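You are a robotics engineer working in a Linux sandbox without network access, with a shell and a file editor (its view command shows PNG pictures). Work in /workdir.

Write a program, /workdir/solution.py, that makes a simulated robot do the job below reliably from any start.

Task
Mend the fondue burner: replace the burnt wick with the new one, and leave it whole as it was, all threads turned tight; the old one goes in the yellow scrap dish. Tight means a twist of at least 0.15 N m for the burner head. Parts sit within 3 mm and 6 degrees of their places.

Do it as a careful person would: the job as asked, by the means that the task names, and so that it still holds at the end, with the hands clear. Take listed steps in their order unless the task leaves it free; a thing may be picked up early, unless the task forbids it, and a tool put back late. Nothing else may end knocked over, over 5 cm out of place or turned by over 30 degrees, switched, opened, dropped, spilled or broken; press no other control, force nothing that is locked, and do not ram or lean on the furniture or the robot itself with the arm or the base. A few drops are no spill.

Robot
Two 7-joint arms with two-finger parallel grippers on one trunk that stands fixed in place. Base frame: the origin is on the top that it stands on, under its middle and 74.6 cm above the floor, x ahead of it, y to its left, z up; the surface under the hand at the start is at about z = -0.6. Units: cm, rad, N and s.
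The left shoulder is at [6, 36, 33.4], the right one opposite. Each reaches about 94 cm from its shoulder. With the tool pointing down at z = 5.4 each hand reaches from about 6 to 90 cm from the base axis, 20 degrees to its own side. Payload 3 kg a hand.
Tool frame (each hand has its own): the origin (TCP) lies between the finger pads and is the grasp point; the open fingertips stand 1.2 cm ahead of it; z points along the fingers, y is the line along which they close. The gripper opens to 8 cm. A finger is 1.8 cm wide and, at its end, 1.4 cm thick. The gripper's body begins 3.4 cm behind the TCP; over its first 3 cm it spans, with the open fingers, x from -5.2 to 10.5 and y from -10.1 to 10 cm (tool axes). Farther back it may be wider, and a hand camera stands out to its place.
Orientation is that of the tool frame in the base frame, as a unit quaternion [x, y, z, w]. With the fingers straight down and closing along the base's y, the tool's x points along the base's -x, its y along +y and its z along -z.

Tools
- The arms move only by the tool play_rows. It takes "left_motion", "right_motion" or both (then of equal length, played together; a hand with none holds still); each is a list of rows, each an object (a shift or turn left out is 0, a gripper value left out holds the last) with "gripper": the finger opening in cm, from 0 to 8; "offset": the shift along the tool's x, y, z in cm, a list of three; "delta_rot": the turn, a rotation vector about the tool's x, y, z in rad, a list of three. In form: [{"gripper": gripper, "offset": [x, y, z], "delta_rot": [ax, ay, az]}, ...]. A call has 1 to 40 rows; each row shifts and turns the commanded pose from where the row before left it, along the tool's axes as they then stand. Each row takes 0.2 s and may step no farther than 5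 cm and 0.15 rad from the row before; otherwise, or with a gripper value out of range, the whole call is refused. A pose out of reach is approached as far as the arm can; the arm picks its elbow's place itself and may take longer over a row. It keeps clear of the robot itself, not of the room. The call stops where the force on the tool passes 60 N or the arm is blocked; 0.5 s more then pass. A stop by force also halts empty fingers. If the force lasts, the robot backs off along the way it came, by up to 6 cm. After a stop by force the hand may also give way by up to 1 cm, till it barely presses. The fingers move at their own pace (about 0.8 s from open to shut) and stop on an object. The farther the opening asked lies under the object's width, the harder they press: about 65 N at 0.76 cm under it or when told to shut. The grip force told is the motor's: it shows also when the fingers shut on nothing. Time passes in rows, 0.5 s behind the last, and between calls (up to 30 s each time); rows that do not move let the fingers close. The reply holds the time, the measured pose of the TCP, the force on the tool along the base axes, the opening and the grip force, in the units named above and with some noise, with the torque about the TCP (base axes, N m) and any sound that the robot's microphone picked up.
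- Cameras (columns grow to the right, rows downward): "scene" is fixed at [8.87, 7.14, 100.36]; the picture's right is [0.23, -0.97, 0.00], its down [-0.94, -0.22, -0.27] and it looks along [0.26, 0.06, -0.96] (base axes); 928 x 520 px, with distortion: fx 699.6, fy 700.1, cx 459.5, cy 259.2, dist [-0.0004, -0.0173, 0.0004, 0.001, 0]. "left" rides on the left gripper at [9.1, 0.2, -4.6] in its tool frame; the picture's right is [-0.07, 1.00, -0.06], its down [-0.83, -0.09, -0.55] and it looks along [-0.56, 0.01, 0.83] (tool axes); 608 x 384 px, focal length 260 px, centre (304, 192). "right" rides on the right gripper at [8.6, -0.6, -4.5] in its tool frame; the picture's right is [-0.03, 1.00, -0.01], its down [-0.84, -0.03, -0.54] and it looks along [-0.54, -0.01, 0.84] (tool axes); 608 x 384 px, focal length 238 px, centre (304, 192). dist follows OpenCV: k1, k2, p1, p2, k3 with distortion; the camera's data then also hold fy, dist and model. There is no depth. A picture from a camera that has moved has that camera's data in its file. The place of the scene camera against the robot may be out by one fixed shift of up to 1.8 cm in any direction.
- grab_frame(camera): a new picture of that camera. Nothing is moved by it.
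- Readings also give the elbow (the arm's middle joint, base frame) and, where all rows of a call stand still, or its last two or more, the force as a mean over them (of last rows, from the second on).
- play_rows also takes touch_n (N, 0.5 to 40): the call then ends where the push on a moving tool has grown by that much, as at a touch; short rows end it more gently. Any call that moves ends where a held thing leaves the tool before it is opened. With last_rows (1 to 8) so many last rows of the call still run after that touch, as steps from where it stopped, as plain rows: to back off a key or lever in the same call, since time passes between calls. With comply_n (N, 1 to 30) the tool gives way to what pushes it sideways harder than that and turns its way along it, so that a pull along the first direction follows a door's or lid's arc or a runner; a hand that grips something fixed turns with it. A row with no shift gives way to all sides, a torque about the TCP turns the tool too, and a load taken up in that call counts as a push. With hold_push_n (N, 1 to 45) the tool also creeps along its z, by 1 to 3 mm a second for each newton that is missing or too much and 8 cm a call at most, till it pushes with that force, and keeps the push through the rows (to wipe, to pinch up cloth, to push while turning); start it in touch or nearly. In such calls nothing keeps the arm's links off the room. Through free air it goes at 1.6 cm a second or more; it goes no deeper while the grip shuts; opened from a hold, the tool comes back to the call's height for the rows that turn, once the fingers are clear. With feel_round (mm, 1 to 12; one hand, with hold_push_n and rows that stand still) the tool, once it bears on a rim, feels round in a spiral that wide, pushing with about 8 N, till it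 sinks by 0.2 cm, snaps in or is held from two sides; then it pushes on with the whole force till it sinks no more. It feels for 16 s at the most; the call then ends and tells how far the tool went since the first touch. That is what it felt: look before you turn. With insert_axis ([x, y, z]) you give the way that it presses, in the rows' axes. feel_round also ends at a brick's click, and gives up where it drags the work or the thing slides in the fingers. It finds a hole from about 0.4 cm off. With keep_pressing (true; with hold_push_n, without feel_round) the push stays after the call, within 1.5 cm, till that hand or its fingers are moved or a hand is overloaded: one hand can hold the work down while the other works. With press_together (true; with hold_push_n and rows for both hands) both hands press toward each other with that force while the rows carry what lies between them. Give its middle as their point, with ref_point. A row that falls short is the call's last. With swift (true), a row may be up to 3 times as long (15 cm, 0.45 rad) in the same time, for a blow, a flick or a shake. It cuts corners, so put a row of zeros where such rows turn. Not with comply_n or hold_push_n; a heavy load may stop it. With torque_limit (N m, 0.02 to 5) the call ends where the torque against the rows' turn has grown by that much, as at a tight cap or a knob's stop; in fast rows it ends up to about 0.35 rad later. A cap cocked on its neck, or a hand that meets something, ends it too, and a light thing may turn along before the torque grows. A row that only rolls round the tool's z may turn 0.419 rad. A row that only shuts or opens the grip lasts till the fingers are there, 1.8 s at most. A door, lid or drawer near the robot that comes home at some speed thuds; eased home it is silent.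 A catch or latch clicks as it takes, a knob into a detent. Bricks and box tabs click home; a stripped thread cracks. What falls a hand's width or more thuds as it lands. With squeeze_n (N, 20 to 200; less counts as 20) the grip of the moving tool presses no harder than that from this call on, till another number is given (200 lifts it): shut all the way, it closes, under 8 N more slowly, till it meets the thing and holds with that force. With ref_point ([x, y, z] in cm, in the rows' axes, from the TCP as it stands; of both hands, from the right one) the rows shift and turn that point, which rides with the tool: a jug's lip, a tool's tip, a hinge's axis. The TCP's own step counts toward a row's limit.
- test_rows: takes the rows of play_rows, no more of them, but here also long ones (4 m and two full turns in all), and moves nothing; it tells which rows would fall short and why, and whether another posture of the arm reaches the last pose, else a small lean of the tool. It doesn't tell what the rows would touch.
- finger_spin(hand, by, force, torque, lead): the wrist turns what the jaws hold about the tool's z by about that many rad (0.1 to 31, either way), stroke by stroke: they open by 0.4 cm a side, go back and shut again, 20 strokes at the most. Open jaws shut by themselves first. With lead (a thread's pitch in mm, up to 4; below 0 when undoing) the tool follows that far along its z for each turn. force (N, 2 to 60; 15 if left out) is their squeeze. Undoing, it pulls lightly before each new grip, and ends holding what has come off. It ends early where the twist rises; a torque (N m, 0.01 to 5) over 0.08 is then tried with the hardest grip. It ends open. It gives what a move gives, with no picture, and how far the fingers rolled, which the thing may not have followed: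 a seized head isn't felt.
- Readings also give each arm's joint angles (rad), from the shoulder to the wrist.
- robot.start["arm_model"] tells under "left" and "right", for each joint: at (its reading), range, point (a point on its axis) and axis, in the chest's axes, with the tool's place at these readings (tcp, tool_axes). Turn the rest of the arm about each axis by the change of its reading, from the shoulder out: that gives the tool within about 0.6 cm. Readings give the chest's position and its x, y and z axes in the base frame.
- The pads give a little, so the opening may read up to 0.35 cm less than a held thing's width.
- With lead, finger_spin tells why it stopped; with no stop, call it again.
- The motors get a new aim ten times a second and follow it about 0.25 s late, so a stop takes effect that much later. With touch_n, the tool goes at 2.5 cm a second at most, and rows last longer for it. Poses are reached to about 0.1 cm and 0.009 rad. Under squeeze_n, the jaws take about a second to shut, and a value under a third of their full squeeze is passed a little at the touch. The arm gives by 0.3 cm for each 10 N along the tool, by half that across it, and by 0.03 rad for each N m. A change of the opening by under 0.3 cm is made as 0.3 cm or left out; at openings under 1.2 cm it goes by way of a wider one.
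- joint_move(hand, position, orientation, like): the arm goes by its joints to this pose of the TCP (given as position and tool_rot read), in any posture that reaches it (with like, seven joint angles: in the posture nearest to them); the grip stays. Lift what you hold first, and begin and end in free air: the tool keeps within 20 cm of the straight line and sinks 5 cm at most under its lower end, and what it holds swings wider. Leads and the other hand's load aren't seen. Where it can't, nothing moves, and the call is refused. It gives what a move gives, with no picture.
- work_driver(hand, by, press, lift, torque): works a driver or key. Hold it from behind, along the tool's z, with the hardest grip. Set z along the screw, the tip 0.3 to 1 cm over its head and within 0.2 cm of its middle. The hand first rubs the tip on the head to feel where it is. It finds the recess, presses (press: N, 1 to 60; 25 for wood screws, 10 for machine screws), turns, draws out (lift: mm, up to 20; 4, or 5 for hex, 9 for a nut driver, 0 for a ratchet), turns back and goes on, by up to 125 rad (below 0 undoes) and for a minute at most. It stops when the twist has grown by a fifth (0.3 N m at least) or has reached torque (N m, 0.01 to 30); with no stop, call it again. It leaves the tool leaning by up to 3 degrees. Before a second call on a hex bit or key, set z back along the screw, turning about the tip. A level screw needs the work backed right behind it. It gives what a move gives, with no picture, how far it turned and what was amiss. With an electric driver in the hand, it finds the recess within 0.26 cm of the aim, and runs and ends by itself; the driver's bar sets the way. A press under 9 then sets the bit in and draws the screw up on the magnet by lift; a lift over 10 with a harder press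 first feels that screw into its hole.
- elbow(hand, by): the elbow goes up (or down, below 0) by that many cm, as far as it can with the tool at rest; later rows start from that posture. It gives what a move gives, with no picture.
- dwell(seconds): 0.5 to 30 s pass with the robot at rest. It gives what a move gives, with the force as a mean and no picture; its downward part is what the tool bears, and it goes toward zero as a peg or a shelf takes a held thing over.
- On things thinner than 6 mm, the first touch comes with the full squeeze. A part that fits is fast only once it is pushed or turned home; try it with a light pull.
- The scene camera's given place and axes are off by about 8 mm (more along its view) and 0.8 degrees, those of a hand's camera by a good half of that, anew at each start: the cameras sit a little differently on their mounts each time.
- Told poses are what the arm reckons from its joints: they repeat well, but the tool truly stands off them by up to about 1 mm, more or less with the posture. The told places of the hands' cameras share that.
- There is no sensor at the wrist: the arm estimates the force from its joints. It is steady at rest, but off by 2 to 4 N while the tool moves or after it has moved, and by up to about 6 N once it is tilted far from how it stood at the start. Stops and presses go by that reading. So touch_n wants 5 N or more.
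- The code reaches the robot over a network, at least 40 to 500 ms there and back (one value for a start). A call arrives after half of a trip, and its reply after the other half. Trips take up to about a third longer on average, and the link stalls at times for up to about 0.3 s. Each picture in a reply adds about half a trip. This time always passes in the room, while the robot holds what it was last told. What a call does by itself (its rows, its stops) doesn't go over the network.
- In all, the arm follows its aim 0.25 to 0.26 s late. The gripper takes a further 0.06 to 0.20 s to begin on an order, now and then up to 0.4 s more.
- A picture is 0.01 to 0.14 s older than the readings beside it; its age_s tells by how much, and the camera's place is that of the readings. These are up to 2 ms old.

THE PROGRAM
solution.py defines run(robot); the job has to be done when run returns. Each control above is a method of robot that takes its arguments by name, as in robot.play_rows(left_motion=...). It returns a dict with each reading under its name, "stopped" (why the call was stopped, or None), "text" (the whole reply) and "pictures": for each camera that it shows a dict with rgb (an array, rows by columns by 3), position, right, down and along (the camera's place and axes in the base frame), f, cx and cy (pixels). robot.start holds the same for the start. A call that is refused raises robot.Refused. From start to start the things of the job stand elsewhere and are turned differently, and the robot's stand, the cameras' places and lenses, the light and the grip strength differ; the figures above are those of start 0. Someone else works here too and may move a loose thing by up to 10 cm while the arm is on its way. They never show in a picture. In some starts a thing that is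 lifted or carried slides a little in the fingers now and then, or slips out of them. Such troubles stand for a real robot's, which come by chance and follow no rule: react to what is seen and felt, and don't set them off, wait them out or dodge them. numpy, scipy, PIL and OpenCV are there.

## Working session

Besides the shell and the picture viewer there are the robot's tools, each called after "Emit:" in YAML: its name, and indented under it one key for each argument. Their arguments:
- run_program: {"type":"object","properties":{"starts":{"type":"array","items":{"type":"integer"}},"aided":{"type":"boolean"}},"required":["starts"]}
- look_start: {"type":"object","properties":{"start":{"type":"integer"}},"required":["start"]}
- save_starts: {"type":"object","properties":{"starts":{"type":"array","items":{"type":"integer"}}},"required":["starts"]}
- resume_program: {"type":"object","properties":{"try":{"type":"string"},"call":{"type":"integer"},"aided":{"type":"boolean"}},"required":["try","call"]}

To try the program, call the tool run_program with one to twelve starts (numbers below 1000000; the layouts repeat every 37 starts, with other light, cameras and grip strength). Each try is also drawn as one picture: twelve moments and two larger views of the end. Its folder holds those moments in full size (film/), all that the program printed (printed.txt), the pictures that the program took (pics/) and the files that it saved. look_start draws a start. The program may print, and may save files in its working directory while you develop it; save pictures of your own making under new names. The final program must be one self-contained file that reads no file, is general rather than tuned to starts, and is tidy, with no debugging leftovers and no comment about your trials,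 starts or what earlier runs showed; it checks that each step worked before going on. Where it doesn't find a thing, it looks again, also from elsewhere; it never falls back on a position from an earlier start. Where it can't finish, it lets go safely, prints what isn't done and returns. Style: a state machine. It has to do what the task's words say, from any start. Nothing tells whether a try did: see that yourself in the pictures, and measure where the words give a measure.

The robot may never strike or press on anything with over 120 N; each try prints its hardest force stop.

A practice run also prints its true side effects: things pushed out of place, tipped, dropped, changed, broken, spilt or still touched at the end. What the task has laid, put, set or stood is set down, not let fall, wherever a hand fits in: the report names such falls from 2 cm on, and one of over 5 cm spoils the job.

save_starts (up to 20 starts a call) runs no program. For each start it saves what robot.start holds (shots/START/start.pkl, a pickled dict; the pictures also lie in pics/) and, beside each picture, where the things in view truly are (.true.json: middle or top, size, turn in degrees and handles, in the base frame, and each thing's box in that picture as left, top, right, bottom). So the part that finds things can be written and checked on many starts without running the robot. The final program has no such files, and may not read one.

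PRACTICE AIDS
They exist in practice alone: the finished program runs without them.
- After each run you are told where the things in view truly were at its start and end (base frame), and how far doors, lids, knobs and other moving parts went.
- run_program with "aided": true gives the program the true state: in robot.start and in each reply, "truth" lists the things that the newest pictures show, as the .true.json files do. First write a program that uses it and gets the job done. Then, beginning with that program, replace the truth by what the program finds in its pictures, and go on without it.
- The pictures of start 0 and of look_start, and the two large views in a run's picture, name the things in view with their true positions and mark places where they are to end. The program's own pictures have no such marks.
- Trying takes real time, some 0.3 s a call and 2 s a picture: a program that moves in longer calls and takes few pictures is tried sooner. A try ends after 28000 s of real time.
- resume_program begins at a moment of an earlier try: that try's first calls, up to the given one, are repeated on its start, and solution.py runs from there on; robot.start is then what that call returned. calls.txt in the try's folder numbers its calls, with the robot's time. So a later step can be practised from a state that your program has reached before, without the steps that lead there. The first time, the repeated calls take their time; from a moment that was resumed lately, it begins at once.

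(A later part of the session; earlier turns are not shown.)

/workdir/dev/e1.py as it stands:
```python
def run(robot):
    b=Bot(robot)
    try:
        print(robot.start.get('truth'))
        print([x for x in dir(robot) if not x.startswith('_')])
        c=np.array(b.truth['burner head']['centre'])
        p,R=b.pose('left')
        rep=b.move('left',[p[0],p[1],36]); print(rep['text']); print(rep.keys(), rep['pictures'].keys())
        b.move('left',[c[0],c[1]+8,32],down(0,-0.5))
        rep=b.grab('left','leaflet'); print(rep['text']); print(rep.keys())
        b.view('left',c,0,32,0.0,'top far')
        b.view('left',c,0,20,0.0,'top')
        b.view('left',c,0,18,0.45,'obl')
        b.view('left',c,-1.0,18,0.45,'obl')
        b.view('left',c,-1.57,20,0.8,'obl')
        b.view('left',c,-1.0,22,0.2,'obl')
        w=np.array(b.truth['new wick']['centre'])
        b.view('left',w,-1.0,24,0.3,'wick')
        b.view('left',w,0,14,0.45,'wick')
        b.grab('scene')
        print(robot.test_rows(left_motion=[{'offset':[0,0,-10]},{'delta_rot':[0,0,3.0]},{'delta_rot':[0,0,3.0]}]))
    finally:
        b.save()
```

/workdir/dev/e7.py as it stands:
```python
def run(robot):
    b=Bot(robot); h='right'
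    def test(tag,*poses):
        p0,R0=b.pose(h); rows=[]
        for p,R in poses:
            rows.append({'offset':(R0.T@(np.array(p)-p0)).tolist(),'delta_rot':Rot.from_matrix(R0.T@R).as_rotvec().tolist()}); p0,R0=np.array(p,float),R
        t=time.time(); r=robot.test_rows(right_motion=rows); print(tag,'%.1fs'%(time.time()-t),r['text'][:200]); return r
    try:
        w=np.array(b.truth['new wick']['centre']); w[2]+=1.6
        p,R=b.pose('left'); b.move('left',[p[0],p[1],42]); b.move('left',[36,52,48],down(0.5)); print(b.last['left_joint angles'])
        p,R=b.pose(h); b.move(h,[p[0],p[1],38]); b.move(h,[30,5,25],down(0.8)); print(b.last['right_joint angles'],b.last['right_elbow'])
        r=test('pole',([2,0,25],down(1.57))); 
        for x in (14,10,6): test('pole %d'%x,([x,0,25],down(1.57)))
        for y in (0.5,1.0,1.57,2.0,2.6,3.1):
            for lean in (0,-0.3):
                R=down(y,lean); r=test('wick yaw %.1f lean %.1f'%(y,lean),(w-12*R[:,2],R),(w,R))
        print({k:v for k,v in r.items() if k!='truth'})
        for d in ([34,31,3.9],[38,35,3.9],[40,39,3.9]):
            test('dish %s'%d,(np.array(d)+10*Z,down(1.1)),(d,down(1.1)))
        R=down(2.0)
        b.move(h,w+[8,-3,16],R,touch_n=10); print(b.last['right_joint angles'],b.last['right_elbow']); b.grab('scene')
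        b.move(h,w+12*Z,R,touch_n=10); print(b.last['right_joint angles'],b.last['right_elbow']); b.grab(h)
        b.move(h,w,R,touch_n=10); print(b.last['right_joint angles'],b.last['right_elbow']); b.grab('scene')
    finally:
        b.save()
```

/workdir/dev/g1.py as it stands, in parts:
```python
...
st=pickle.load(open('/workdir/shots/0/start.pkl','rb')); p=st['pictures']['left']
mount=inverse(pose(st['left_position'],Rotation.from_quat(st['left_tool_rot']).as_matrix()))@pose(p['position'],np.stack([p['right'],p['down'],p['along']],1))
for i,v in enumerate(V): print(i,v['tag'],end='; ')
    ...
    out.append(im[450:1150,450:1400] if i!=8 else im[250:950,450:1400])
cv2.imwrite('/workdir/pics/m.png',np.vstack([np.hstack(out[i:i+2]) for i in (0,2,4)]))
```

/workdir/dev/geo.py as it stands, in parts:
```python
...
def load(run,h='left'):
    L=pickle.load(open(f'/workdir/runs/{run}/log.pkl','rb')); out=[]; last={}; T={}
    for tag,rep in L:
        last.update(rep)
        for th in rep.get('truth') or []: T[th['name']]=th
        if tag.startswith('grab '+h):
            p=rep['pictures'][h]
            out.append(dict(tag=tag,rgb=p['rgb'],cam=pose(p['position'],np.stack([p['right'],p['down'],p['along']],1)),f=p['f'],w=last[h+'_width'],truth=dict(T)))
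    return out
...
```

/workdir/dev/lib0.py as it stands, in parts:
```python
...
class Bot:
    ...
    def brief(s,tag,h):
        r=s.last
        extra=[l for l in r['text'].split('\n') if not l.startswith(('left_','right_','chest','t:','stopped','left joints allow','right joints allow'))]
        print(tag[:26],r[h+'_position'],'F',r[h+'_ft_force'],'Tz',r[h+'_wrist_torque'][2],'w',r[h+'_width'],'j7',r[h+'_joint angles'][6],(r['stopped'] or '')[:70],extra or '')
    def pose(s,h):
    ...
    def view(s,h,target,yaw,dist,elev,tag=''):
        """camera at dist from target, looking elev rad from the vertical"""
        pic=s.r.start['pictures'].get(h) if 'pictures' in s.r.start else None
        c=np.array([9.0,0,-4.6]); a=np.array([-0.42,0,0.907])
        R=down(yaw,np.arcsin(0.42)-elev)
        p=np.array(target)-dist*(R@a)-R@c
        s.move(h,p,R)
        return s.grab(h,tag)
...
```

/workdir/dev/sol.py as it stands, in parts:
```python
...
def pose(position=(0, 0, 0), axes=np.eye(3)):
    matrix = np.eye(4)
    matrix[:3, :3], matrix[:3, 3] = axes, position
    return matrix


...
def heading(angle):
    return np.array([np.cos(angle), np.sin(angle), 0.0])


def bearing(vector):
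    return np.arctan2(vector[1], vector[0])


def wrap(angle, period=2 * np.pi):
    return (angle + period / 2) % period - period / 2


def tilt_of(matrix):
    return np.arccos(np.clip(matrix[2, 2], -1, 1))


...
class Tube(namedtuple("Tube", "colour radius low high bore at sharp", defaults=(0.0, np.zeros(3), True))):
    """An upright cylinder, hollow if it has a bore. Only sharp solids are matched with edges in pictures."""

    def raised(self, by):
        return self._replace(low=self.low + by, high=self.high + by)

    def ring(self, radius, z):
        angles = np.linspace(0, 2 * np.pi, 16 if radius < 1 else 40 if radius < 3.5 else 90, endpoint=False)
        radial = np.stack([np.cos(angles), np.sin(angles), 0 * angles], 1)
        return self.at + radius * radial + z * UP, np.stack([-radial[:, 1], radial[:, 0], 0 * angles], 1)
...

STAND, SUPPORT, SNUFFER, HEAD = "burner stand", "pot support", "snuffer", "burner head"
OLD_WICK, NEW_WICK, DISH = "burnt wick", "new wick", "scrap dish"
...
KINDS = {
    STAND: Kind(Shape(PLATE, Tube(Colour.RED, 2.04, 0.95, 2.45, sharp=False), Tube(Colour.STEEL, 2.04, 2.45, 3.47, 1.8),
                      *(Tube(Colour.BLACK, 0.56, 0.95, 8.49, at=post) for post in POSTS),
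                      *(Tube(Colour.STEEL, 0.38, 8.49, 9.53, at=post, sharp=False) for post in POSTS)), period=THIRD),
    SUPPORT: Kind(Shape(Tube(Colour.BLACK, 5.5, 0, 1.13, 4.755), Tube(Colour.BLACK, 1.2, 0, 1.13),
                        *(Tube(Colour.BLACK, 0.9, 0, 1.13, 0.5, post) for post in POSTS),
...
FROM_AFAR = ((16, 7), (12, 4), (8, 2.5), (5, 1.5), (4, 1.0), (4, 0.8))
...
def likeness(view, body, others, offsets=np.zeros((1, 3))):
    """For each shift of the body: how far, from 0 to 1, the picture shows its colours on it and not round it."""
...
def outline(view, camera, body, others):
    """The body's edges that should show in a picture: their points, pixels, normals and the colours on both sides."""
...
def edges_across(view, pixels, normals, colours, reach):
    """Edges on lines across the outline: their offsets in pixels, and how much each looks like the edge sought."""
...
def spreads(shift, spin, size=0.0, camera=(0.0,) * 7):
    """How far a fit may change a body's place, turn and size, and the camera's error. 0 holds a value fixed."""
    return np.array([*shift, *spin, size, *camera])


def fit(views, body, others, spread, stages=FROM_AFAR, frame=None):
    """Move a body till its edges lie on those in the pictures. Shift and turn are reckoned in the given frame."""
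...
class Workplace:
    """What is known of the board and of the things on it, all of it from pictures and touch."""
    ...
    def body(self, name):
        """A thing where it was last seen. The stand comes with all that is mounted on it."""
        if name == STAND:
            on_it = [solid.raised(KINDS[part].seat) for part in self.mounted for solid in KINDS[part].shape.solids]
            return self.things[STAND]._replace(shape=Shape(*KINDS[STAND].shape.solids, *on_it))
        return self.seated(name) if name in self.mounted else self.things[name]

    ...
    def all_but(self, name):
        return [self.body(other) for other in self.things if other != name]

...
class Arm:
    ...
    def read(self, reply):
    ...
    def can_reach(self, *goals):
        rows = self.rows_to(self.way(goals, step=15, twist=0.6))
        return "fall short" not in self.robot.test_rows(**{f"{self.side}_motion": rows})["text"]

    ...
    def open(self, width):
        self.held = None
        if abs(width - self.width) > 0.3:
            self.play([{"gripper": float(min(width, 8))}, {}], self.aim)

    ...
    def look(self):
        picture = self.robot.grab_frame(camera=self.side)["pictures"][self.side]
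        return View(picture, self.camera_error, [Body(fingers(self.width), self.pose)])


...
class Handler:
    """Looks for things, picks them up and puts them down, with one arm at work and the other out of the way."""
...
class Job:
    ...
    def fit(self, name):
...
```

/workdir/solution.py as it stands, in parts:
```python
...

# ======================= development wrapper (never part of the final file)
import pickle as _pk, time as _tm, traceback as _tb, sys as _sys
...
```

```bash
cd /workdir && cat > dev/replay.py <<'E'
"""replay.py RUN [-c] [-new] [-m] : replays a try's log through its own program (or the new one)"""
import sys,pickle,types,inspect,numpy as np,cv2,copy,os
np.set_printoptions(suppress=True,precision=2,linewidth=200)
NAMES={'snuffer':'snuffer'}
class End(BaseException): pass
class Fake:
    class Refused(Exception): pass
    def __init__(s,log,show):
        s.log=log; s.i=0; s.start=log[0][2]; s.truth={}; s.fresh={}; s.show=show; s.note(s.start)
    def note(s,rep):
        if rep.get('truth') is not None and rep.get('pictures'):
            s.fresh={t['name']:t for t in rep['truth']}; s.truth.update(s.fresh)
    def __getattr__(s,name):
        def call(**k):
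            s.i+=1
            if s.i>=len(s.log): raise End('log ends')
            n,kk,rep=s.log[s.i]
            if n!=name: raise End(f'diverged at {s.i}: {name} for {n}')
            if isinstance(rep,str): print(s.i,name,'REFUSED',rep[:150]); raise s.Refused(rep)
            s.note(rep)
            if s.show and s.show[0]<=s.i<=s.show[1]:
                who='<'.join(f.function for f in inspect.stack(0)[1:7] if f.function not in('play','follow','run','<module>','main'))
                h=kk.get('hand') or ('left' if 'left_motion' in kk else 'right')
                if name=='grab_frame': print(s.i,'grab',kk['camera'],who)
                elif name=='test_rows':
                    if 'short' in rep['text']: print(s.i,'test',h,rep['text'][:170].replace('\n',' '))
                else:
                    extra=[l for l in rep['text'].split('\n') if not l.startswith(('left_','right_','chest','t:','stopped','left joints allow','right joints allow'))]
                    print(s.i,'t%.0f'%rep['t'],h[0],who[:38],rep[h+'_position'],'F',rep[h+'_ft_force'],'Tz',rep[h+'_wrist_torque'][2],'w',rep[h+'_width'],'j3,7',rep[h+'_joint angles'][2],rep[h+'_joint angles'][6],(rep['stopped'] or '').replace('stopped in ','').replace('the force on the tool changed by as much as was asked; the commanded pose now lies on the row','TOUCH#').split('#')[0][:150],str(extra)[:200] if extra else '')
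            return rep
        return call
def true_middle(M,th):
    c=np.array(th['centre'],float)
    if th['name']=='pot support' and th['tilt']<10: c-=1.1*M.heading(np.radians(th['yaw']+90))
    return c
def err(M,r,name,body):
    th=r.fresh.get(name) or r.truth.get(name) or (r.truth.get('burner head') if name=='burner stand' else None)
    if not th: return '?'
    s='err %s tilt %.0f/%.0f'%(body.middle-true_middle(M,th),np.degrees(M.tilt_of(body.pose)),th['tilt'])
    p=M.KINDS[name].period
    if p: s+=' yaw %.1f'%np.degrees(M.wrap(M.bearing(body.pose[:3,0])-np.radians(th['yaw']+90),p))
    return s+('' if name in r.fresh else ' (old)')
def overlay(M,view,body,others,z=2):
    im=cv2.resize((view.rgb[...,::-1]*255).astype(np.uint8),None,fx=z,fy=z,interpolation=cv2.INTER_CUBIC)
    P,u,n,c=M.outline(view,view.camera,body,others)[:4]
    if len(u):
        o,s=M.edges_across(view,u,n,c,4); ok=(s*np.exp(-0.5*(o/0.8)**2)).sum(1)>0.2
        for a,k in zip(u,ok): cv2.circle(im,(int(round((a[0]+.5)*z-.5)),int(round((a[1]+.5)*z-.5))),1,(255,255,0) if k else (255,0,255),-1)
    return im
def load(run,new=False,show=None):
    run=run if '/' in run else '/workdir/runs/'+run
    src=open('/workdir/dev/sol.py' if new else run+'/solution.py').read().split('# ======================= dev')[0]
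    M=types.ModuleType('sol'); sys.modules['sol']=M; exec(compile(src,'sol','exec'),M.__dict__)
    r=Fake(pickle.load(open(run+'/log.pkl','rb')),show)
    return M,r
def main():
    a=sys.argv[2:]
    opt=lambda k,d=None:[int(x) for x in a[a.index(k)+1].split(',')] if k in a else d
    M,r=load(sys.argv[1],'-new' in a,opt('-c')); rng=opt('-m',[0,-1]); pics=opt('-p',[]); ims=[]
    on=lambda:rng[0]<=r.i<=rng[1]
    M.print=lambda *x:print('   >>>',r.i,*x)
    om=M.Workplace.match
    def match(s,name,views,body,*x,**k):
        merit,b=om(s,name,views,body,*x,**k)
        if on():
            sc=M.fit(views,b,s.all_but(name),M.spreads((1e-3,)*3,(0,0,0)),M.FROM_AFAR[-1:]).score
            print('  ',r.i,'match',name,len(views),'merit %.2f edge %.2f like'%(merit,sc),np.array([M.likeness(v,b,s.all_but(name))[0] for v in views]),err(M,r,name,b))
        if r.i in pics: ims.append(overlay(M,views[-1],b,s.all_but(name)))
        return merit,b
    M.Workplace.match=match
    oh=M.Handler.check_hold
    def hold(s,view,*x,**k):
        n=s.arm.held; before=s.place.things[n]; out=oh(s,view,*x,**k); b=s.place.things[n]
        if on(): print('  ',r.i,'hold',n,'edge %.2f'%M.fit([view],b,s.place.all_but(n),M.spreads((1e-3,)*3,(0,0,0)),M.FROM_AFAR[-1:]).score,'was',err(M,r,n,before),'now',err(M,r,n,b))
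        if r.i in pics: ims.append(overlay(M,view,b,s.place.all_but(n)))
        return out
    M.Handler.check_hold=hold
    oc=M.Handler.calibrate
    def cal(s):
        oc(s)
        if on(): print('  ',r.i,'calib',s.arm.side,s.arm.camera_error*[1,1,1,100,100,100,100],'scale %.3f'%s.place.things[M.STAND].scale,err(M,r,M.STAND,s.place.things[M.STAND]),'z %.2f'%s.place.board[2,3],'half',s.place.board_half)
    M.Handler.calibrate=cal
    try: M.run(r)
    except End as e: print(e)
    if ims:
        ims=ims[:6]
        while len(ims)%2 and len(ims)>1: ims.append(ims[0]*0)
        cv2.imwrite('/workdir/pics/m.png',np.vstack([np.hstack(ims[i:i+2]) for i in range(0,len(ims),2)]))
if __name__=='__main__': main()
E
python dev/replay.py 013_start20 -m 0,999 -c 0,999 | cut -c1-220
```

```text
1 t6 l move<fly_to<withdraw<survey [38.31, 55.85, 43.93] F [-0.1, 0.6, -0.3] Tz -0.08 w 8.0 j3,7 -0.456 -0.538  
2 t8 r move<fly_to<withdraw<survey [38.4, -55.81, 43.98] F [1.3, 1.1, 1.6] Tz 0.06 w 8.0 j3,7 -0.129 -0.733  
3 grab scene scene_view<survey
4 grab scene scene_view<wide_views<places_to_try<survey
5 grab scene scene_view<wide_views<places_to_try<survey
6 t28 l move<fly_to<use<survey [38.51, -17.61, 43.97] F [0.3, 0.3, 0.3] Tz -0.13 w 8.0 j3,7 0.229 -0.766  
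7 t30 l move<calibrate<cal<use [36.7, -24.72, 29.62] F [0.3, 1.1, 0.4] Tz -0.16 w 8.0 j3,7 0.154 -0.592  
8 grab left look<look<calibrate<cal<use<survey
9 t33 l move<calibrate<cal<use [43.65, -19.84, 23.92] F [0.1, -0.1, 0.9] Tz -0.11 w 8.0 j3,7 0.01 0.473  
10 grab left look<look<calibrate<cal<use<survey
11 t36 l move<calibrate<cal<use [38.55, -17.5, 17.81] F [0.7, -0.5, 0.1] Tz -0.08 w 8.0 j3,7 0.044 0.014  
12 grab left look<look<calibrate<cal<use<survey
13 t40 l move<calibrate<cal<use [36.12, -20.13, 17.21] F [0.9, 0.3, -0.5] Tz -0.07 w 8.0 j3,7 0.18 -0.927  
14 grab left look<look<calibrate<cal<use<survey
15 t44 l move<calibrate<cal<use [38.55, -17.51, 23.76] F [-0.3, -1.0, 0.9] Tz -0.03 w 8.0 j3,7 0.375 -2.1  
16 grab left look<look<calibrate<cal<use<survey
   16 calib left [-0.07 -0.57 -0.18 -0.02  0.09 -0.24 -0.26] scale 1.010 err [-0.04 -0.03 -0.01] tilt 0/0 yaw 0.1 z 0.93 half [13.66 33.62]
18 t50 l move<travel<look_at<find [39.12, -17.35, 20.48] F [0.2, -1.6, 0.4] Tz -0.05 w 8.0 j3,7 0.269 -1.349  
19 grab left look<look<look_at<find<grasp<pick_up
   19 match burner stand 1 merit 1.43 edge 0.97 like [0.92] err [-0.05 -0.06 -0.  ] tilt 0/0 yaw 0.1
20 t52 l open<grasp<pick_up<remove_support [39.12, -17.34, 20.48] F [0.2, -1.5, 0.4] Tz -0.04 w 2.56 j3,7 0.269 -1.349  
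22 t55 l move<travel<grasp<pick_up [37.82, -19.62, 14.87] F [-0.3, 0.2, 1.0] Tz -0.03 w 2.56 j3,7 0.208 -0.944  
23 grab left look<look<grasp<pick_up<remove_support
   23 match burner stand 2 merit 1.40 edge 0.94 like [0.92 0.88] err [-0.04 -0.04 -0.01] tilt 0/0 yaw 0.1
25 t57 l move<grasp<pick_up<remove_support [37.77, -19.61, 13.83] F [-0.3, 0.5, 0.8] Tz -0.12 w 2.56 j3,7 0.206 -0.941  
26 t59 l feel_to<grasp<pick_up<remove_support [37.75, -19.58, 12.0] F [0.8, -0.1, 0.3] Tz -0.03 w 2.56 j3,7 0.201 -0.934  
27 t62 l feel_to<grasp<pick_up<remove_support [37.78, -19.6, 10.83] F [0.3, -0.3, 0.3] Tz -0.19 w 2.56 j3,7 0.199 -0.93  
28 t64 l shut<grasp<pick_up<remove_support [37.79, -19.59, 10.83] F [0.0, -0.2, 0.3] Tz -0.03 w 0.92 j3,7 0.202 -0.935  
29 t67 l lift<pick_up<remove_support [37.76, -19.59, 14.07] F [0.2, -0.5, -2.3] Tz -0.23 w 0.92 j3,7 0.215 -0.932  
31 t71 l move<travel<set_down<put_aside [20.35, -9.6, 5.39] F [-0.1, -1.2, -1.7] Tz 0.02 w 0.92 j3,7 0.204 -0.667  
32 grab left look<look<set_down<put_aside<remove_support
   32 hold pot support edge 0.99 was err [-0.01 -0.01 -0.07] tilt 0/0 yaw 0.2 now err [ 0.02  0.   -0.05] tilt 0/0 yaw 0.5
34 t74 l move<set_down<put_aside<remove_support [20.34, -9.59, 5.44] F [-0.2, -0.8, -1.8] Tz -0.08 w 0.92 j3,7 0.197 -0.656  
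35 t76 l feel_to<set_down<put_aside<remove_supp [20.35, -9.59, 3.04] F [0.3, -1.2, -0.4] Tz -0.19 w 0.92 j3,7 0.162 -0.627  
36 t79 l feel_to<set_down<put_aside<remove_supp [20.34, -9.68, 2.31] F [0.0, -0.5, -1.0] Tz -0.16 w 0.92 j3,7 0.157 -0.623 row 11 (left hand): TOUCH 
37 t80 l open<let_go<set_down<put_aside<remove_ [20.35, -9.68, 2.31] F [0.2, -0.4, 1.2] Tz -0.18 w 1.92 j3,7 0.157 -0.623  
38 t82 l move<let_go<set_down<put_aside [20.31, -9.62, 6.31] F [1.0, -0.3, 0.6] Tz -0.02 w 1.92 j3,7 0.222 -0.663  
40 t87 l move<travel<look_at<find [39.14, -17.2, 20.4] F [0.2, 0.4, 0.3] Tz -0.26 w 1.92 j3,7 0.243 -1.007  
41 grab left look<look<look_at<find<grasp<pick_up
   41 match burner stand 1 merit 1.36 edge 0.96 like [0.81] err [-0.05 -0.03 -0.08] tilt 0/0 yaw 0.1
42 t89 l open<grasp<pick_up<remove_snuffer [39.13, -17.2, 20.4] F [0.2, 0.4, 0.2] Tz -0.26 w 3.22 j3,7 0.243 -1.005  
44 t91 l move<travel<grasp<pick_up [39.04, -17.28, 13.2] F [1.8, -1.1, 0.1] Tz -0.17 w 3.22 j3,7 0.227 -0.976  
45 grab left look<look<grasp<pick_up<remove_snuffer
   45 match burner stand 2 merit 1.35 edge 0.92 like [0.82 0.87] err [-0.04 -0.04 -0.1 ] tilt 0/0 yaw 0.1
47 t94 l move<grasp<pick_up<remove_snuffer [39.07, -17.29, 12.19] F [0.6, -0.8, 0.3] Tz -0.13 w 3.22 j3,7 0.194 -0.986  
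48 t96 l feel_to<grasp<pick_up<remove_snuffer [39.06, -17.28, 10.28] F [-0.4, -1.3, 0.3] Tz -0.15 w 3.22 j3,7 0.188 -0.979  
49 t99 l feel_to<grasp<pick_up<remove_snuffer [39.07, -17.33, 9.15] F [-0.9, -0.5, 0.7] Tz -0.16 w 3.22 j3,7 0.185 -0.976  
50 t102 l shut<grasp<pick_up<remove_snuffer [39.08, -17.31, 9.13] F [-0.6, -0.5, 0.4] Tz 0.01 w 1.28 j3,7 0.182 -0.969  
51 t104 l lift<pick_up<remove_snuffer [39.08, -17.34, 12.34] F [-0.2, -0.9, -1.0] Tz -0.2 w 1.28 j3,7 0.197 -0.977  
53 t108 l move<travel<set_down<put_aside [33.94, -4.01, 6.9] F [0.3, -0.4, -0.2] Tz -0.17 w 1.32 j3,7 0.19 -0.998  
54 grab left look<look<set_down<put_aside<remove_snuffer
   54 hold snuffer edge 0.83 was err [ 0.02 -0.04  0.01] tilt 0/0 now err [0.13 0.1  0.15] tilt 2/0
56 t110 l move<set_down<put_aside<remove_snuffer [33.86, -4.18, 6.72] F [-0.2, -0.2, -0.3] Tz -0.12 w 1.32 j3,7 0.161 -0.949  
57 t112 l feel_to<set_down<put_aside<remove_snuf [33.86, -4.16, 4.42] F [0.3, -0.9, -0.7] Tz 0.01 w 1.32 j3,7 0.138 -0.923  
58 t115 l feel_to<set_down<put_aside<remove_snuf [33.88, -4.18, 3.75] F [0.9, 0.0, 0.6] Tz -0.05 w 1.32 j3,7 0.113 -0.934 row 10 (left hand): TOUCH 
59 t117 l open<let_go<set_down<put_aside<remove_ [33.88, -4.18, 3.75] F [1.1, -0.1, 0.1] Tz -0.05 w 2.32 j3,7 0.113 -0.934  
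60 t119 l move<let_go<set_down<put_aside [33.74, -4.26, 7.82] F [-0.8, -0.2, 0.0] Tz -0.13 w 2.32 j3,7 0.159 -0.965  
62 t123 l move<travel<look_at<find [39.04, -17.35, 20.45] F [-0.5, -0.3, 0.4] Tz -0.1 w 2.32 j3,7 0.239 -1.005  
63 grab left look<look<look_at<find<grasp<loosen_head
   63 match burner stand 1 merit 1.36 edge 0.94 like [0.84] err [-0.03 -0.03 -0.1 ] tilt 0/0 yaw 0.2
64 t125 l open<grasp<loosen_head [39.04, -17.34, 20.44] F [-0.4, -0.3, 0.2] Tz -0.09 w 3.82 j3,7 0.239 -1.005  
66 t128 l move<travel<grasp<loosen_head [38.94, -17.26, 11.62] F [-0.8, -0.7, 1.6] Tz -0.04 w 3.82 j3,7 0.218 -0.97  
67 grab left look<look<grasp<loosen_head
   67 match burner stand 2 merit 1.35 edge 0.90 like [0.83 0.9 ] err [-0.02 -0.03 -0.09] tilt 0/0 yaw 0.2
69 t131 l move<grasp<loosen_head [38.96, -17.23, 10.64] F [-0.7, -0.5, 1.7] Tz -0.04 w 3.82 j3,7 0.213 -0.958  
70 t133 l feel_to<grasp<loosen_head [38.94, -17.22, 8.38] F [-1.1, -0.5, 0.9] Tz 0.01 w 3.82 j3,7 0.18 -0.965  
71 t136 l feel_to<grasp<loosen_head [38.95, -17.24, 7.72] F [-0.9, -1.1, 1.5] Tz -0.12 w 3.82 j3,7 0.176 -0.962 row 11 (left hand): TOUCH 
72 t137 l move<grasp<loosen_head [38.96, -17.22, 7.8] F [-0.6, -1.0, 0.8] Tz 0.0 w 3.82 j3,7 0.178 -0.962  
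73 t138 l shut<grasp<loosen_head [38.97, -17.23, 7.8] F [-0.5, -1.1, 1.0] Tz -0.01 w 2.52 j3,7 0.178 -0.963  
74 t143 l press<loosen_head [39.05, -17.31, 7.78] F [-6.0, 9.7, 31.3] Tz -0.15 w 2.52 j3,7 0.033 -0.26  
75 t144 l press<loosen_head [39.01, -17.29, 7.78] F [-1.3, 5.5, 15.1] Tz -0.05 w 2.52 j3,7 0.033 -0.25  
76 t146 l open<let_go<loosen_head [39.01, -17.28, 7.77] F [0.4, -1.1, -0.2] Tz -0.03 w 3.52 j3,7 0.033 -0.25  
77 t148 l move<let_go<loosen_head [38.94, -17.18, 11.17] F [0.6, -0.6, -0.5] Tz -0.09 w 3.52 j3,7 0.04 -0.25  
78 t150 l move<let_go<loosen_head [39.05, -17.3, 11.78] F [-0.2, -0.8, -0.9] Tz -0.23 w 3.52 j3,7 0.044 -0.257  
80 t152 l move<travel<look_at<find [39.04, -17.28, 20.42] F [-1.6, -0.8, 0.8] Tz -0.07 w 3.52 j3,7 0.079 -0.363  
81 grab left look<look<look_at<find<grasp<remove_head
   81 match burner stand 1 merit 1.37 edge 0.95 like [0.85] err [-0.01  0.02 -0.09] tilt 0/0 yaw 0.1
83 t156 l move<travel<grasp<remove_head [39.0, -17.33, 11.65] F [-0.2, -1.4, 0.8] Tz -0.16 w 3.52 j3,7 0.182 -0.99  
84 grab left look<look<grasp<remove_head
   84 match burner stand 2 merit 1.34 edge 0.90 like [0.85 0.89] err [-0.01  0.02 -0.08] tilt 0/0 yaw 0.1
86 t159 l move<grasp<remove_head [38.99, -17.32, 10.69] F [-0.5, -1.4, -0.2] Tz -0.01 w 3.52 j3,7 0.147 -1.002  
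87 t161 l feel_to<grasp<remove_head [38.96, -17.29, 8.36] F [-0.8, -1.3, -0.3] Tz -0.07 w 3.52 j3,7 0.138 -0.99  
88 t164 l feel_to<grasp<remove_head [39.0, -17.32, 7.73] F [-1.4, -1.3, 1.0] Tz -0.11 w 3.52 j3,7 0.138 -0.986 row 9 (left hand): TOUCH 
89 t165 l move<grasp<remove_head [39.0, -17.3, 7.83] F [-1.2, -1.6, 0.5] Tz -0.17 w 3.52 j3,7 0.138 -0.986  
90 t166 l shut<grasp<remove_head [38.99, -17.3, 7.82] F [-1.7, -1.2, 0.6] Tz -0.17 w 2.48 j3,7 0.138 -0.986  
91 t203 l spin<remove_head [38.98, -17.27, 8.74] F [-0.7, -1.3, 0.2] Tz 0.0 w 2.46 j3,7 -0.412 1.995 it has come off its thread and is still held ['fingers rolled: -9.599', 'strokes: 4']
92 t205 l lift<remove_head [38.96, -17.28, 11.99] F [-0.5, -1.0, -1.4] Tz -0.05 w 2.44 j3,7 -0.503 1.984  
94 t214 l move<travel<set_down<put_aside [53.89, -15.53, 8.41] F [-0.3, -0.9, 0.3] Tz -0.06 w 2.44 j3,7 0.154 -1.89  
95 grab left look<look<set_down<put_aside<remove_head
   95 hold burner head edge 0.76 was err [ 0.08 -0.02  0.13] tilt 0/0 now err [-0.18 -0.12 -0.37] tilt 5/0
97 t216 l move<set_down<put_aside<remove_head [54.38, -15.42, 8.86] F [-1.2, -0.6, -0.1] Tz -0.08 w 2.44 j3,7 0.202 -1.96  
98 t218 l feel_to<set_down<put_aside<remove_head [54.45, -15.35, 6.49] F [-0.7, -1.2, -0.2] Tz -0.02 w 2.44 j3,7 0.199 -1.96  
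99 t222 l feel_to<set_down<put_aside<remove_head [54.42, -15.33, 5.58] F [-0.5, -1.0, 0.1] Tz -0.12 w 2.44 j3,7 0.195 -1.955 row 15 (left hand): TOUCH 
100 t224 l open<let_go<set_down<put_aside<remove_ [54.41, -15.33, 5.57] F [-0.7, -1.0, -0.1] Tz -0.11 w 3.44 j3,7 0.197 -1.955  
101 t226 l move<let_go<set_down<put_aside [54.75, -15.24, 9.56] F [-1.4, -0.8, 1.5] Tz -0.24 w 3.44 j3,7 0.209 -1.957  
102 t235 l move<fly_to<withdraw<use [38.03, 55.67, 44.03] F [-0.4, 0.0, 1.6] Tz -0.07 w 3.44 j3,7 -0.26 -0.649  
103 t236 l move<fly_to<withdraw<use [38.45, 55.92, 44.02] F [-0.8, -0.1, 1.6] Tz -0.13 w 3.44 j3,7 -0.267 -0.658  
104 t240 r move<fly_to<use<use_arm_for [39.0, -17.21, 44.1] F [0.2, -0.6, 1.4] Tz 0.13 w 8.0 j3,7 0.281 -0.951  
105 t242 r move<calibrate<cal<use [40.87, -10.05, 29.72] F [-1.4, -1.5, 1.7] Tz 0.24 w 8.0 j3,7 0.55 -0.606  
106 grab right look<look<calibrate<cal<use<use_arm_for
107 t246 r move<calibrate<cal<use [33.87, -14.81, 23.99] F [0.6, 0.6, 1.8] Tz 0.07 w 8.0 j3,7 0.319 -1.852  
108 grab right look<look<calibrate<cal<use<use_arm_for
109 t248 r move<calibrate<cal<use [39.03, -17.2, 17.74] F [-0.5, 2.2, 2.0] Tz 0.14 w 8.0 j3,7 0.185 -1.656  
110 grab right look<look<calibrate<cal<use<use_arm_for
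111 t252 r move<calibrate<cal<use [41.42, -14.6, 17.27] F [-1.6, -0.6, 2.1] Tz 0.19 w 8.0 j3,7 0.368 -0.183  
112 grab right look<look<calibrate<cal<use<use_arm_for
113 t256 r move<calibrate<cal<use [39.05, -17.26, 23.76] F [0.2, 1.0, -0.7] Tz 0.1 w 8.0 j3,7 0.415 0.435  
114 grab right look<look<calibrate<cal<use<use_arm_for
   114 calib right [ 0.8   0.46 -0.4  -0.02 -0.47  0.41 -0.03] scale 1.010 err [-0.05  0.06 -0.09] tilt 0/0 yaw -0.5 z 0.93 half [13.66 33.62]
116 t262 r move<travel<look_at<find [57.49, -32.25, 16.99] F [0.9, 0.3, 3.2] Tz 0.08 w 8.0 j3,7 0.182 -0.237  
117 grab right look<look<look_at<find<scrap_wick
   117 match scrap dish 1 merit 1.11 edge 0.64 like [0.95] err [-0.09  0.14  0.17] tilt 0/0 yaw -1.9
119 t267 r move<travel<look_at<find [38.89, -17.22, 20.45] F [1.0, -0.2, 1.3] Tz 0.16 w 8.0 j3,7 0.374 -0.311  
120 grab right look<look<look_at<find<grasp<pick_up
   120 match burner stand 1 merit 1.36 edge 0.89 like [0.93] err [-0.07  0.07 -0.09] tilt 0/0 yaw -0.6
121 t270 r open<grasp<pick_up<scrap_wick [38.9, -17.22, 20.44] F [1.1, -0.2, 1.2] Tz 0.17 w 4.8 j3,7 0.374 -0.311  
123 t274 r move<travel<grasp<pick_up [38.91, -17.18, 9.82] F [0.3, 1.4, 2.4] Tz 0.12 w 4.8 j3,7 0.215 -1.555  
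124 grab right look<look<grasp<pick_up<scrap_wick
   124 match burner stand 2 merit 1.31 edge 0.85 like [0.92 0.91] err [-0.08  0.08 -0.09] tilt 0/0 yaw -0.7
126 t277 r move<grasp<pick_up<scrap_wick [38.89, -17.18, 8.82] F [0.6, 0.4, 3.8] Tz 0.22 w 4.8 j3,7 0.208 -1.534  
127 t279 r feel_to<grasp<pick_up<scrap_wick [38.87, -17.14, 7.02] F [-0.6, 0.3, 2.9] Tz 0.1 w 4.8 j3,7 0.173 -1.466  
128 t282 r feel_to<grasp<pick_up<scrap_wick [38.89, -17.16, 5.83] F [0.8, 1.2, 3.1] Tz 0.01 w 4.8 j3,7 0.145 -1.438  
129 t284 r shut<grasp<pick_up<scrap_wick [38.89, -17.16, 5.83] F [0.9, 1.2, 3.2] Tz 0.01 w 3.32 j3,7 0.147 -1.44  
130 t287 r lift<pick_up<scrap_wick [38.85, -17.19, 9.02] F [-1.0, 0.1, -0.7] Tz 0.09 w 3.32 j3,7 0.211 -1.517  
132 t292 r move<travel<put_in_dish<scrap_wick [58.33, -31.91, 12.59] F [-0.8, 1.5, 1.9] Tz -0.01 w 3.32 j3,7 0.009 -1.306  
133 grab right look<look<put_in_dish<scrap_wick
   133 match scrap dish 1 merit 0.00 edge 0.56 like [0.9] err [0.02 0.21 0.15] tilt 0/0 yaw -0.3
   133 match scrap dish 1 merit 1.03 edge 0.56 like [0.9] err [0.02 0.21 0.12] tilt 0/0 yaw -0.4
   133 match scrap dish 1 merit 0.00 edge 0.48 like [0.86] err [-0.05  0.14  0.12] tilt 0/0 yaw -3.5
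   133 match scrap dish 1 merit 0.00 edge 0.50 like [0.78] err [-0.11  0.07  0.06] tilt 0/0 yaw 3.5
   133 match scrap dish 1 merit 0.00 edge 0.50 like [0.87] err [-0.03  0.18  0.1 ] tilt 0/0 yaw -3.8
   133 match scrap dish 1 merit 0.00 edge 0.37 like [0.57] err [-0.4  -0.22  0.03] tilt 0/0 yaw 12.3
   133 match scrap dish 1 merit 0.00 edge 0.24 like [0.] err [-14.27  -7.91  -1.27] tilt 0/0 yaw -13.9
135 t297 r move<travel<set_down<put_in_dish [58.37, -31.77, 7.77] F [-1.4, 1.6, 2.6] Tz 0.3 w 3.32 j3,7 0.117 -1.936  
136 grab right look<look<set_down<put_in_dish<scrap_wick
   136 hold burnt wick edge 0.85 was err [ 0.    0.07 -0.1 ] tilt 0/0 now err [-0.14  0.38 -0.14] tilt 6/0
138 t299 r move<set_down<put_in_dish<scrap_wick [58.67, -32.24, 7.71] F [-0.6, 1.1, 1.7] Tz 0.25 w 3.32 j3,7 0.19 -2.065  
139 t301 r feel_to<set_down<put_in_dish<scrap_wic [58.59, -32.23, 5.36] F [0.0, 1.2, 2.7] Tz 0.22 w 3.32 j3,7 0.182 -2.059  
140 t305 r feel_to<set_down<put_in_dish<scrap_wic [58.65, -32.21, 4.41] F [0.8, -0.1, 2.6] Tz 0.1 w 3.32 j3,7 0.178 -2.056 row 15 (right hand): TOUCH 
141 t306 r open<let_go<set_down<put_in_dish<scrap [58.63, -32.23, 4.41] F [0.1, 1.2, 1.7] Tz 0.08 w 4.32 j3,7 0.183 -2.058  
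142 t309 r move<let_go<set_down<put_in_dish [58.83, -32.54, 8.39] F [-0.4, 0.4, 0.7] Tz 0.08 w 4.32 j3,7 0.202 -2.07  
144 t312 r move<travel<look_at<find [58.42, -31.93, 18.17] F [1.3, 0.5, 1.6] Tz 0.08 w 4.32 j3,7 0.119 -1.297  
145 grab right look<look<look_at<find<scrap_wick
   145 match burnt wick 1 merit 1.44 edge 1.00 like [0.89] err [-0.02  0.06 -0.27] tilt 0/0
147 t316 r move<travel<look_at<find [60.49, -11.33, 16.72] F [-0.2, 1.8, 1.8] Tz 0.14 w 4.32 j3,7 0.222 -0.89  
148 grab right look<look<look_at<find<grasp<pick_up
   148 match new wick 1 merit 1.27 edge 0.87 like [0.8] err [-0.05  0.16 -0.13] tilt 0/0
149 t318 r open<grasp<pick_up<fit<fit_wick [60.49, -11.34, 16.73] F [-0.3, 1.8, 1.9] Tz 0.15 w 4.82 j3,7 0.222 -0.89  
151 t321 r move<travel<grasp<pick_up [61.1, -11.51, 6.63] F [1.3, 0.7, 1.5] Tz 0.17 w 4.82 j3,7 0.178 -0.846  
152 grab right look<look<grasp<pick_up<fit<fit_wick
   152 match new wick 2 merit 1.06 edge 0.69 like [0.75 0.69] err [-0.11 -0.03  0.06] tilt 5/0
154 t324 r move<grasp<pick_up<fit [61.19, -11.3, 5.88] F [-0.3, 2.5, 0.8] Tz 0.23 w 4.82 j3,7 0.131 -0.78  
155 t326 r feel_to<grasp<pick_up<fit [61.11, -11.36, 4.04] F [-0.6, 1.7, 2.9] Tz 0.07 w 4.82 j3,7 0.122 -0.773  
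156 t329 r feel_to<grasp<pick_up<fit [61.15, -11.49, 2.84] F [0.4, 0.2, 3.8] Tz 0.22 w 4.82 j3,7 0.119 -0.77  
157 t332 r shut<grasp<pick_up<fit<fit_wick [61.15, -11.49, 2.86] F [0.4, 0.3, 3.7] Tz 0.22 w 3.34 j3,7 0.119 -0.77  
158 t334 r lift<pick_up<fit<fit_wick [61.12, -11.49, 6.11] F [0.6, -0.4, 0.1] Tz 0.18 w 3.34 j3,7 0.133 -0.782  
160 t339 r move<travel<lower_onto_seat<fit [38.93, -17.31, 15.53] F [1.5, 0.9, 1.7] Tz 0.03 w 3.34 j3,7 0.323 -1.648  
161 grab right look<look<lower_onto_seat<fit<fit_wick
   161 hold new wick edge 0.49 was err [-0.06 -0.12  0.02] tilt 0/5 now err [-0.04 -0.11  0.03] tilt 0/5
   161 match burner stand 1 merit 1.31 edge 0.85 like [0.91] err [-0.05  0.09 -0.08] tilt 0/0 yaw -0.5
163 t342 r move<lower_onto_seat<fit<fit_wick [38.91, -17.22, 9.06] F [-2.7, -0.9, 3.0] Tz 0.23 w 3.34 j3,7 0.314 -1.513  
164 grab right look<look<lower_onto_seat<fit<fit_wick
   164 hold new wick edge 0.50 was err [ 0.04 -0.01  0.06] tilt 0/5 now err [-0.05  0.12  0.11] tilt 3/5
   164 match burner stand 1 merit 1.31 edge 0.86 like [0.9] err [-0.08  0.09 -0.06] tilt 0/0 yaw -0.4
166 t344 r move<lower_onto_seat<fit<fit_wick [39.06, -17.43, 8.66] F [0.3, 0.9, 1.1] Tz 0.0 w 3.34 j3,7 0.351 -1.667  
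167 t346 r feel_to<lower_onto_seat<fit<fit_wick [39.06, -17.4, 7.77] F [0.2, -0.8, 3.1] Tz 0.14 w 3.34 j3,7 0.335 -1.644  
168 t351 r feel_to<lower_onto_seat<fit<fit_wick [39.04, -17.3, 6.01] F [-0.1, 0.9, 1.9] Tz 0.22 w 3.34 j3,7 0.291 -1.597 row 21 (right hand): TOUCH 
169 t352 r open<let_go<fit<fit_wick [39.01, -17.36, 6.07] F [-0.7, 1.0, 2.4] Tz 0.09 w 4.34 j3,7 0.293 -1.599  
170 t354 r move<let_go<fit<fit_wick [39.05, -17.5, 10.07] F [0.0, 0.7, 2.0] Tz 0.04 w 4.34 j3,7 0.375 -1.7  
171 grab right look<look<is_seated<fit<fit_wick
172 t357 r move<is_seated<fit<fit_wick [39.21, -17.84, 17.11] F [-0.7, 0.9, 1.4] Tz 0.07 w 4.34 j3,7 0.36 -1.782  
173 grab right look<look<is_seated<fit<fit_wick
   173 match burner stand 2 merit 1.32 edge 0.85 like [0.92 0.93] err [-0.06  0.09 -0.05] tilt 0/0 yaw -0.5
   173 match new wick 2 merit 0.00 edge 0.52 like [0.81 0.81] err [-0.08  0.13 -0.24] tilt 0/0
   >>> 173 Trying to put the new wick in: the new wick does not sit right.
174 t360 r move<back_away<safely [39.16, -17.92, 21.09] F [-1.2, 1.7, 1.9] Tz -0.02 w 4.34 j3,7 0.337 -1.789  
176 t362 r move<travel<look_at<find [38.89, -17.33, 18.77] F [0.1, 1.9, 2.0] Tz 0.09 w 4.34 j3,7 0.449 -1.374  
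177 grab right look<look<look_at<find<grasp<pick_up
   177 match new wick 1 merit 1.41 edge 0.96 like [0.88] err [-0.09  0.28 -0.56] tilt 0/0
178 t364 r open<grasp<pick_up<fit<fit_wick [38.88, -17.33, 18.77] F [0.0, 1.9, 2.0] Tz 0.09 w 4.84 j3,7 0.449 -1.374  
180 t368 r move<travel<grasp<pick_up [38.87, -17.04, 9.43] F [-1.0, 0.0, 1.8] Tz 0.23 w 4.84 j3,7 0.414 -1.511  
181 grab right look<look<grasp<pick_up<fit<fit_wick
   181 match new wick 2 merit 0.00 edge 0.51 like [0.84 0.81] err [-0.08  0.1  -0.21] tilt 0/0
   >>> 181 Trying to put the new wick in: the new wick is no longer where it was.
182 t370 r move<back_away<safely [38.87, -17.01, 13.46] F [0.8, 1.0, 1.6] Tz -0.02 w 4.84 j3,7 0.435 -1.635  
184 t373 r move<travel<look_at<find [38.88, -17.07, 18.81] F [0.8, 0.7, 2.3] Tz 0.01 w 4.84 j3,7 0.492 -1.382  
185 grab right look<look<look_at<find<grasp<pick_up
   185 match new wick 1 merit 1.38 edge 0.95 like [0.87] err [-0.06  0.21 -0.58] tilt 4/0
187 t377 r move<travel<grasp<pick_up [38.97, -16.74, 9.4] F [0.2, 1.2, 1.9] Tz 0.14 w 4.84 j3,7 0.492 -1.344  
188 grab right look<look<grasp<pick_up<fit<fit_wick
   188 match new wick 2 merit 1.02 edge 0.61 like [0.89 0.85] err [-0.05  0.07 -0.2 ] tilt 0/0
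190 t380 r move<grasp<pick_up<fit [38.9, -17.19, 8.76] F [-0.8, -0.5, 2.2] Tz 0.17 w 4.84 j3,7 0.503 -1.442  
191 t381 r feel_to<grasp<pick_up<fit [38.95, -17.23, 6.99] F [-0.9, 1.1, 2.5] Tz 0.11 w 4.84 j3,7 0.422 -1.339  
192 t385 r feel_to<grasp<pick_up<fit [38.9, -17.24, 5.84] F [-1.3, 0.7, 2.4] Tz 0.13 w 4.84 j3,7 0.363 -1.279  
193 t387 r shut<grasp<pick_up<fit<fit_wick [38.9, -17.25, 5.82] F [-0.8, 1.7, 2.5] Tz 0.18 w 3.34 j3,7 0.361 -1.278  
194 t390 r lift<pick_up<fit<fit_wick [38.86, -17.28, 8.97] F [0.5, 1.3, 1.2] Tz 0.1 w 3.34 j3,7 0.517 -1.454  
196 t393 r move<travel<lower_onto_seat<fit [38.96, -17.19, 15.63] F [-0.7, 0.0, -0.1] Tz 0.13 w 3.34 j3,7 0.552 -1.7  
197 grab right look<look<lower_onto_seat<fit<fit_wick
   197 hold new wick edge 0.53 was err [-0.04  0.11 -0.19] tilt 0/0 now err [-0.1   0.17 -0.01] tilt 7/0
   197 match burner stand 1 merit 1.31 edge 0.85 like [0.91] err [-0.06  0.07 -0.06] tilt 0/0 yaw -0.4
   >>> 197 Trying to put the new wick in: there is no room for the right hand there.
198 t396 r move<back_away<safely [38.92, -17.17, 19.67] F [-0.1, 1.1, 1.8] Tz 0.08 w 3.34 j3,7 0.557 -1.758  
   >>> 198 Trying to put the new wick in: there is no room for the right hand there.
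199 t398 r move<back_away<safely [38.92, -17.23, 23.71] F [0.4, 2.5, 1.0] Tz -0.16 w 3.34 j3,7 0.511 -1.777  
   >>> 199 Trying to put the new wick in: there is no room for the right hand there.
   >>> 199 Trying to put the new wick in: there is no room for the right hand there.
201 t403 r move<travel<set_down<put_aside [19.44, 4.3, 7.02] F [-0.6, 2.0, 1.8] Tz 0.11 w 3.34 j3,7 0.574 -0.665  
202 grab right look<look<set_down<put_aside<safely<give_up
   202 hold new wick edge 0.61 was err [-0.2   0.12  0.  ] tilt 0/7 now err [-0.18  0.13  0.01] tilt 0/7
204 t405 r move<set_down<put_aside<safely [19.38, 4.25, 7.02] F [-0.8, 1.0, 1.7] Tz 0.1 w 3.34 j3,7 0.574 -0.665  
205 t407 r feel_to<set_down<put_aside<safely [19.39, 4.25, 4.64] F [-1.1, 1.1, 3.5] Tz 0.22 w 3.34 j3,7 0.424 -0.593  ['the right upper arm leant on something, up to 4 N']
206 t410 r feel_to<set_down<put_aside<safely [19.34, 4.35, 3.98] F [-0.8, 0.3, 1.9] Tz 0.13 w 3.32 j3,7 0.387 -0.578 row 11 (right hand): TOUCH ['the right upper arm leant on something, up to 6 N']
207 t412 r open<let_go<set_down<put_aside<safely [19.41, 4.27, 4.06] F [-0.5, 0.7, 1.9] Tz 0.07 w 4.32 j3,7 0.391 -0.581  
208 t414 r move<let_go<set_down<put_aside [19.56, 3.81, 8.02] F [0.6, 1.2, 1.8] Tz 0.19 w 4.32 j3,7 0.658 -0.709  
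209 t422 r move<fly_to<withdraw<safely [38.58, -55.92, 43.98] F [-0.3, 2.4, 2.0] Tz 0.1 w 4.32 j3,7 0.014 -0.808  
   >>> 209 Not done: put the new wick in; screw the burner head on; tighten the burner head; put the snuffer back; put the pot support back; take the hands away.
```

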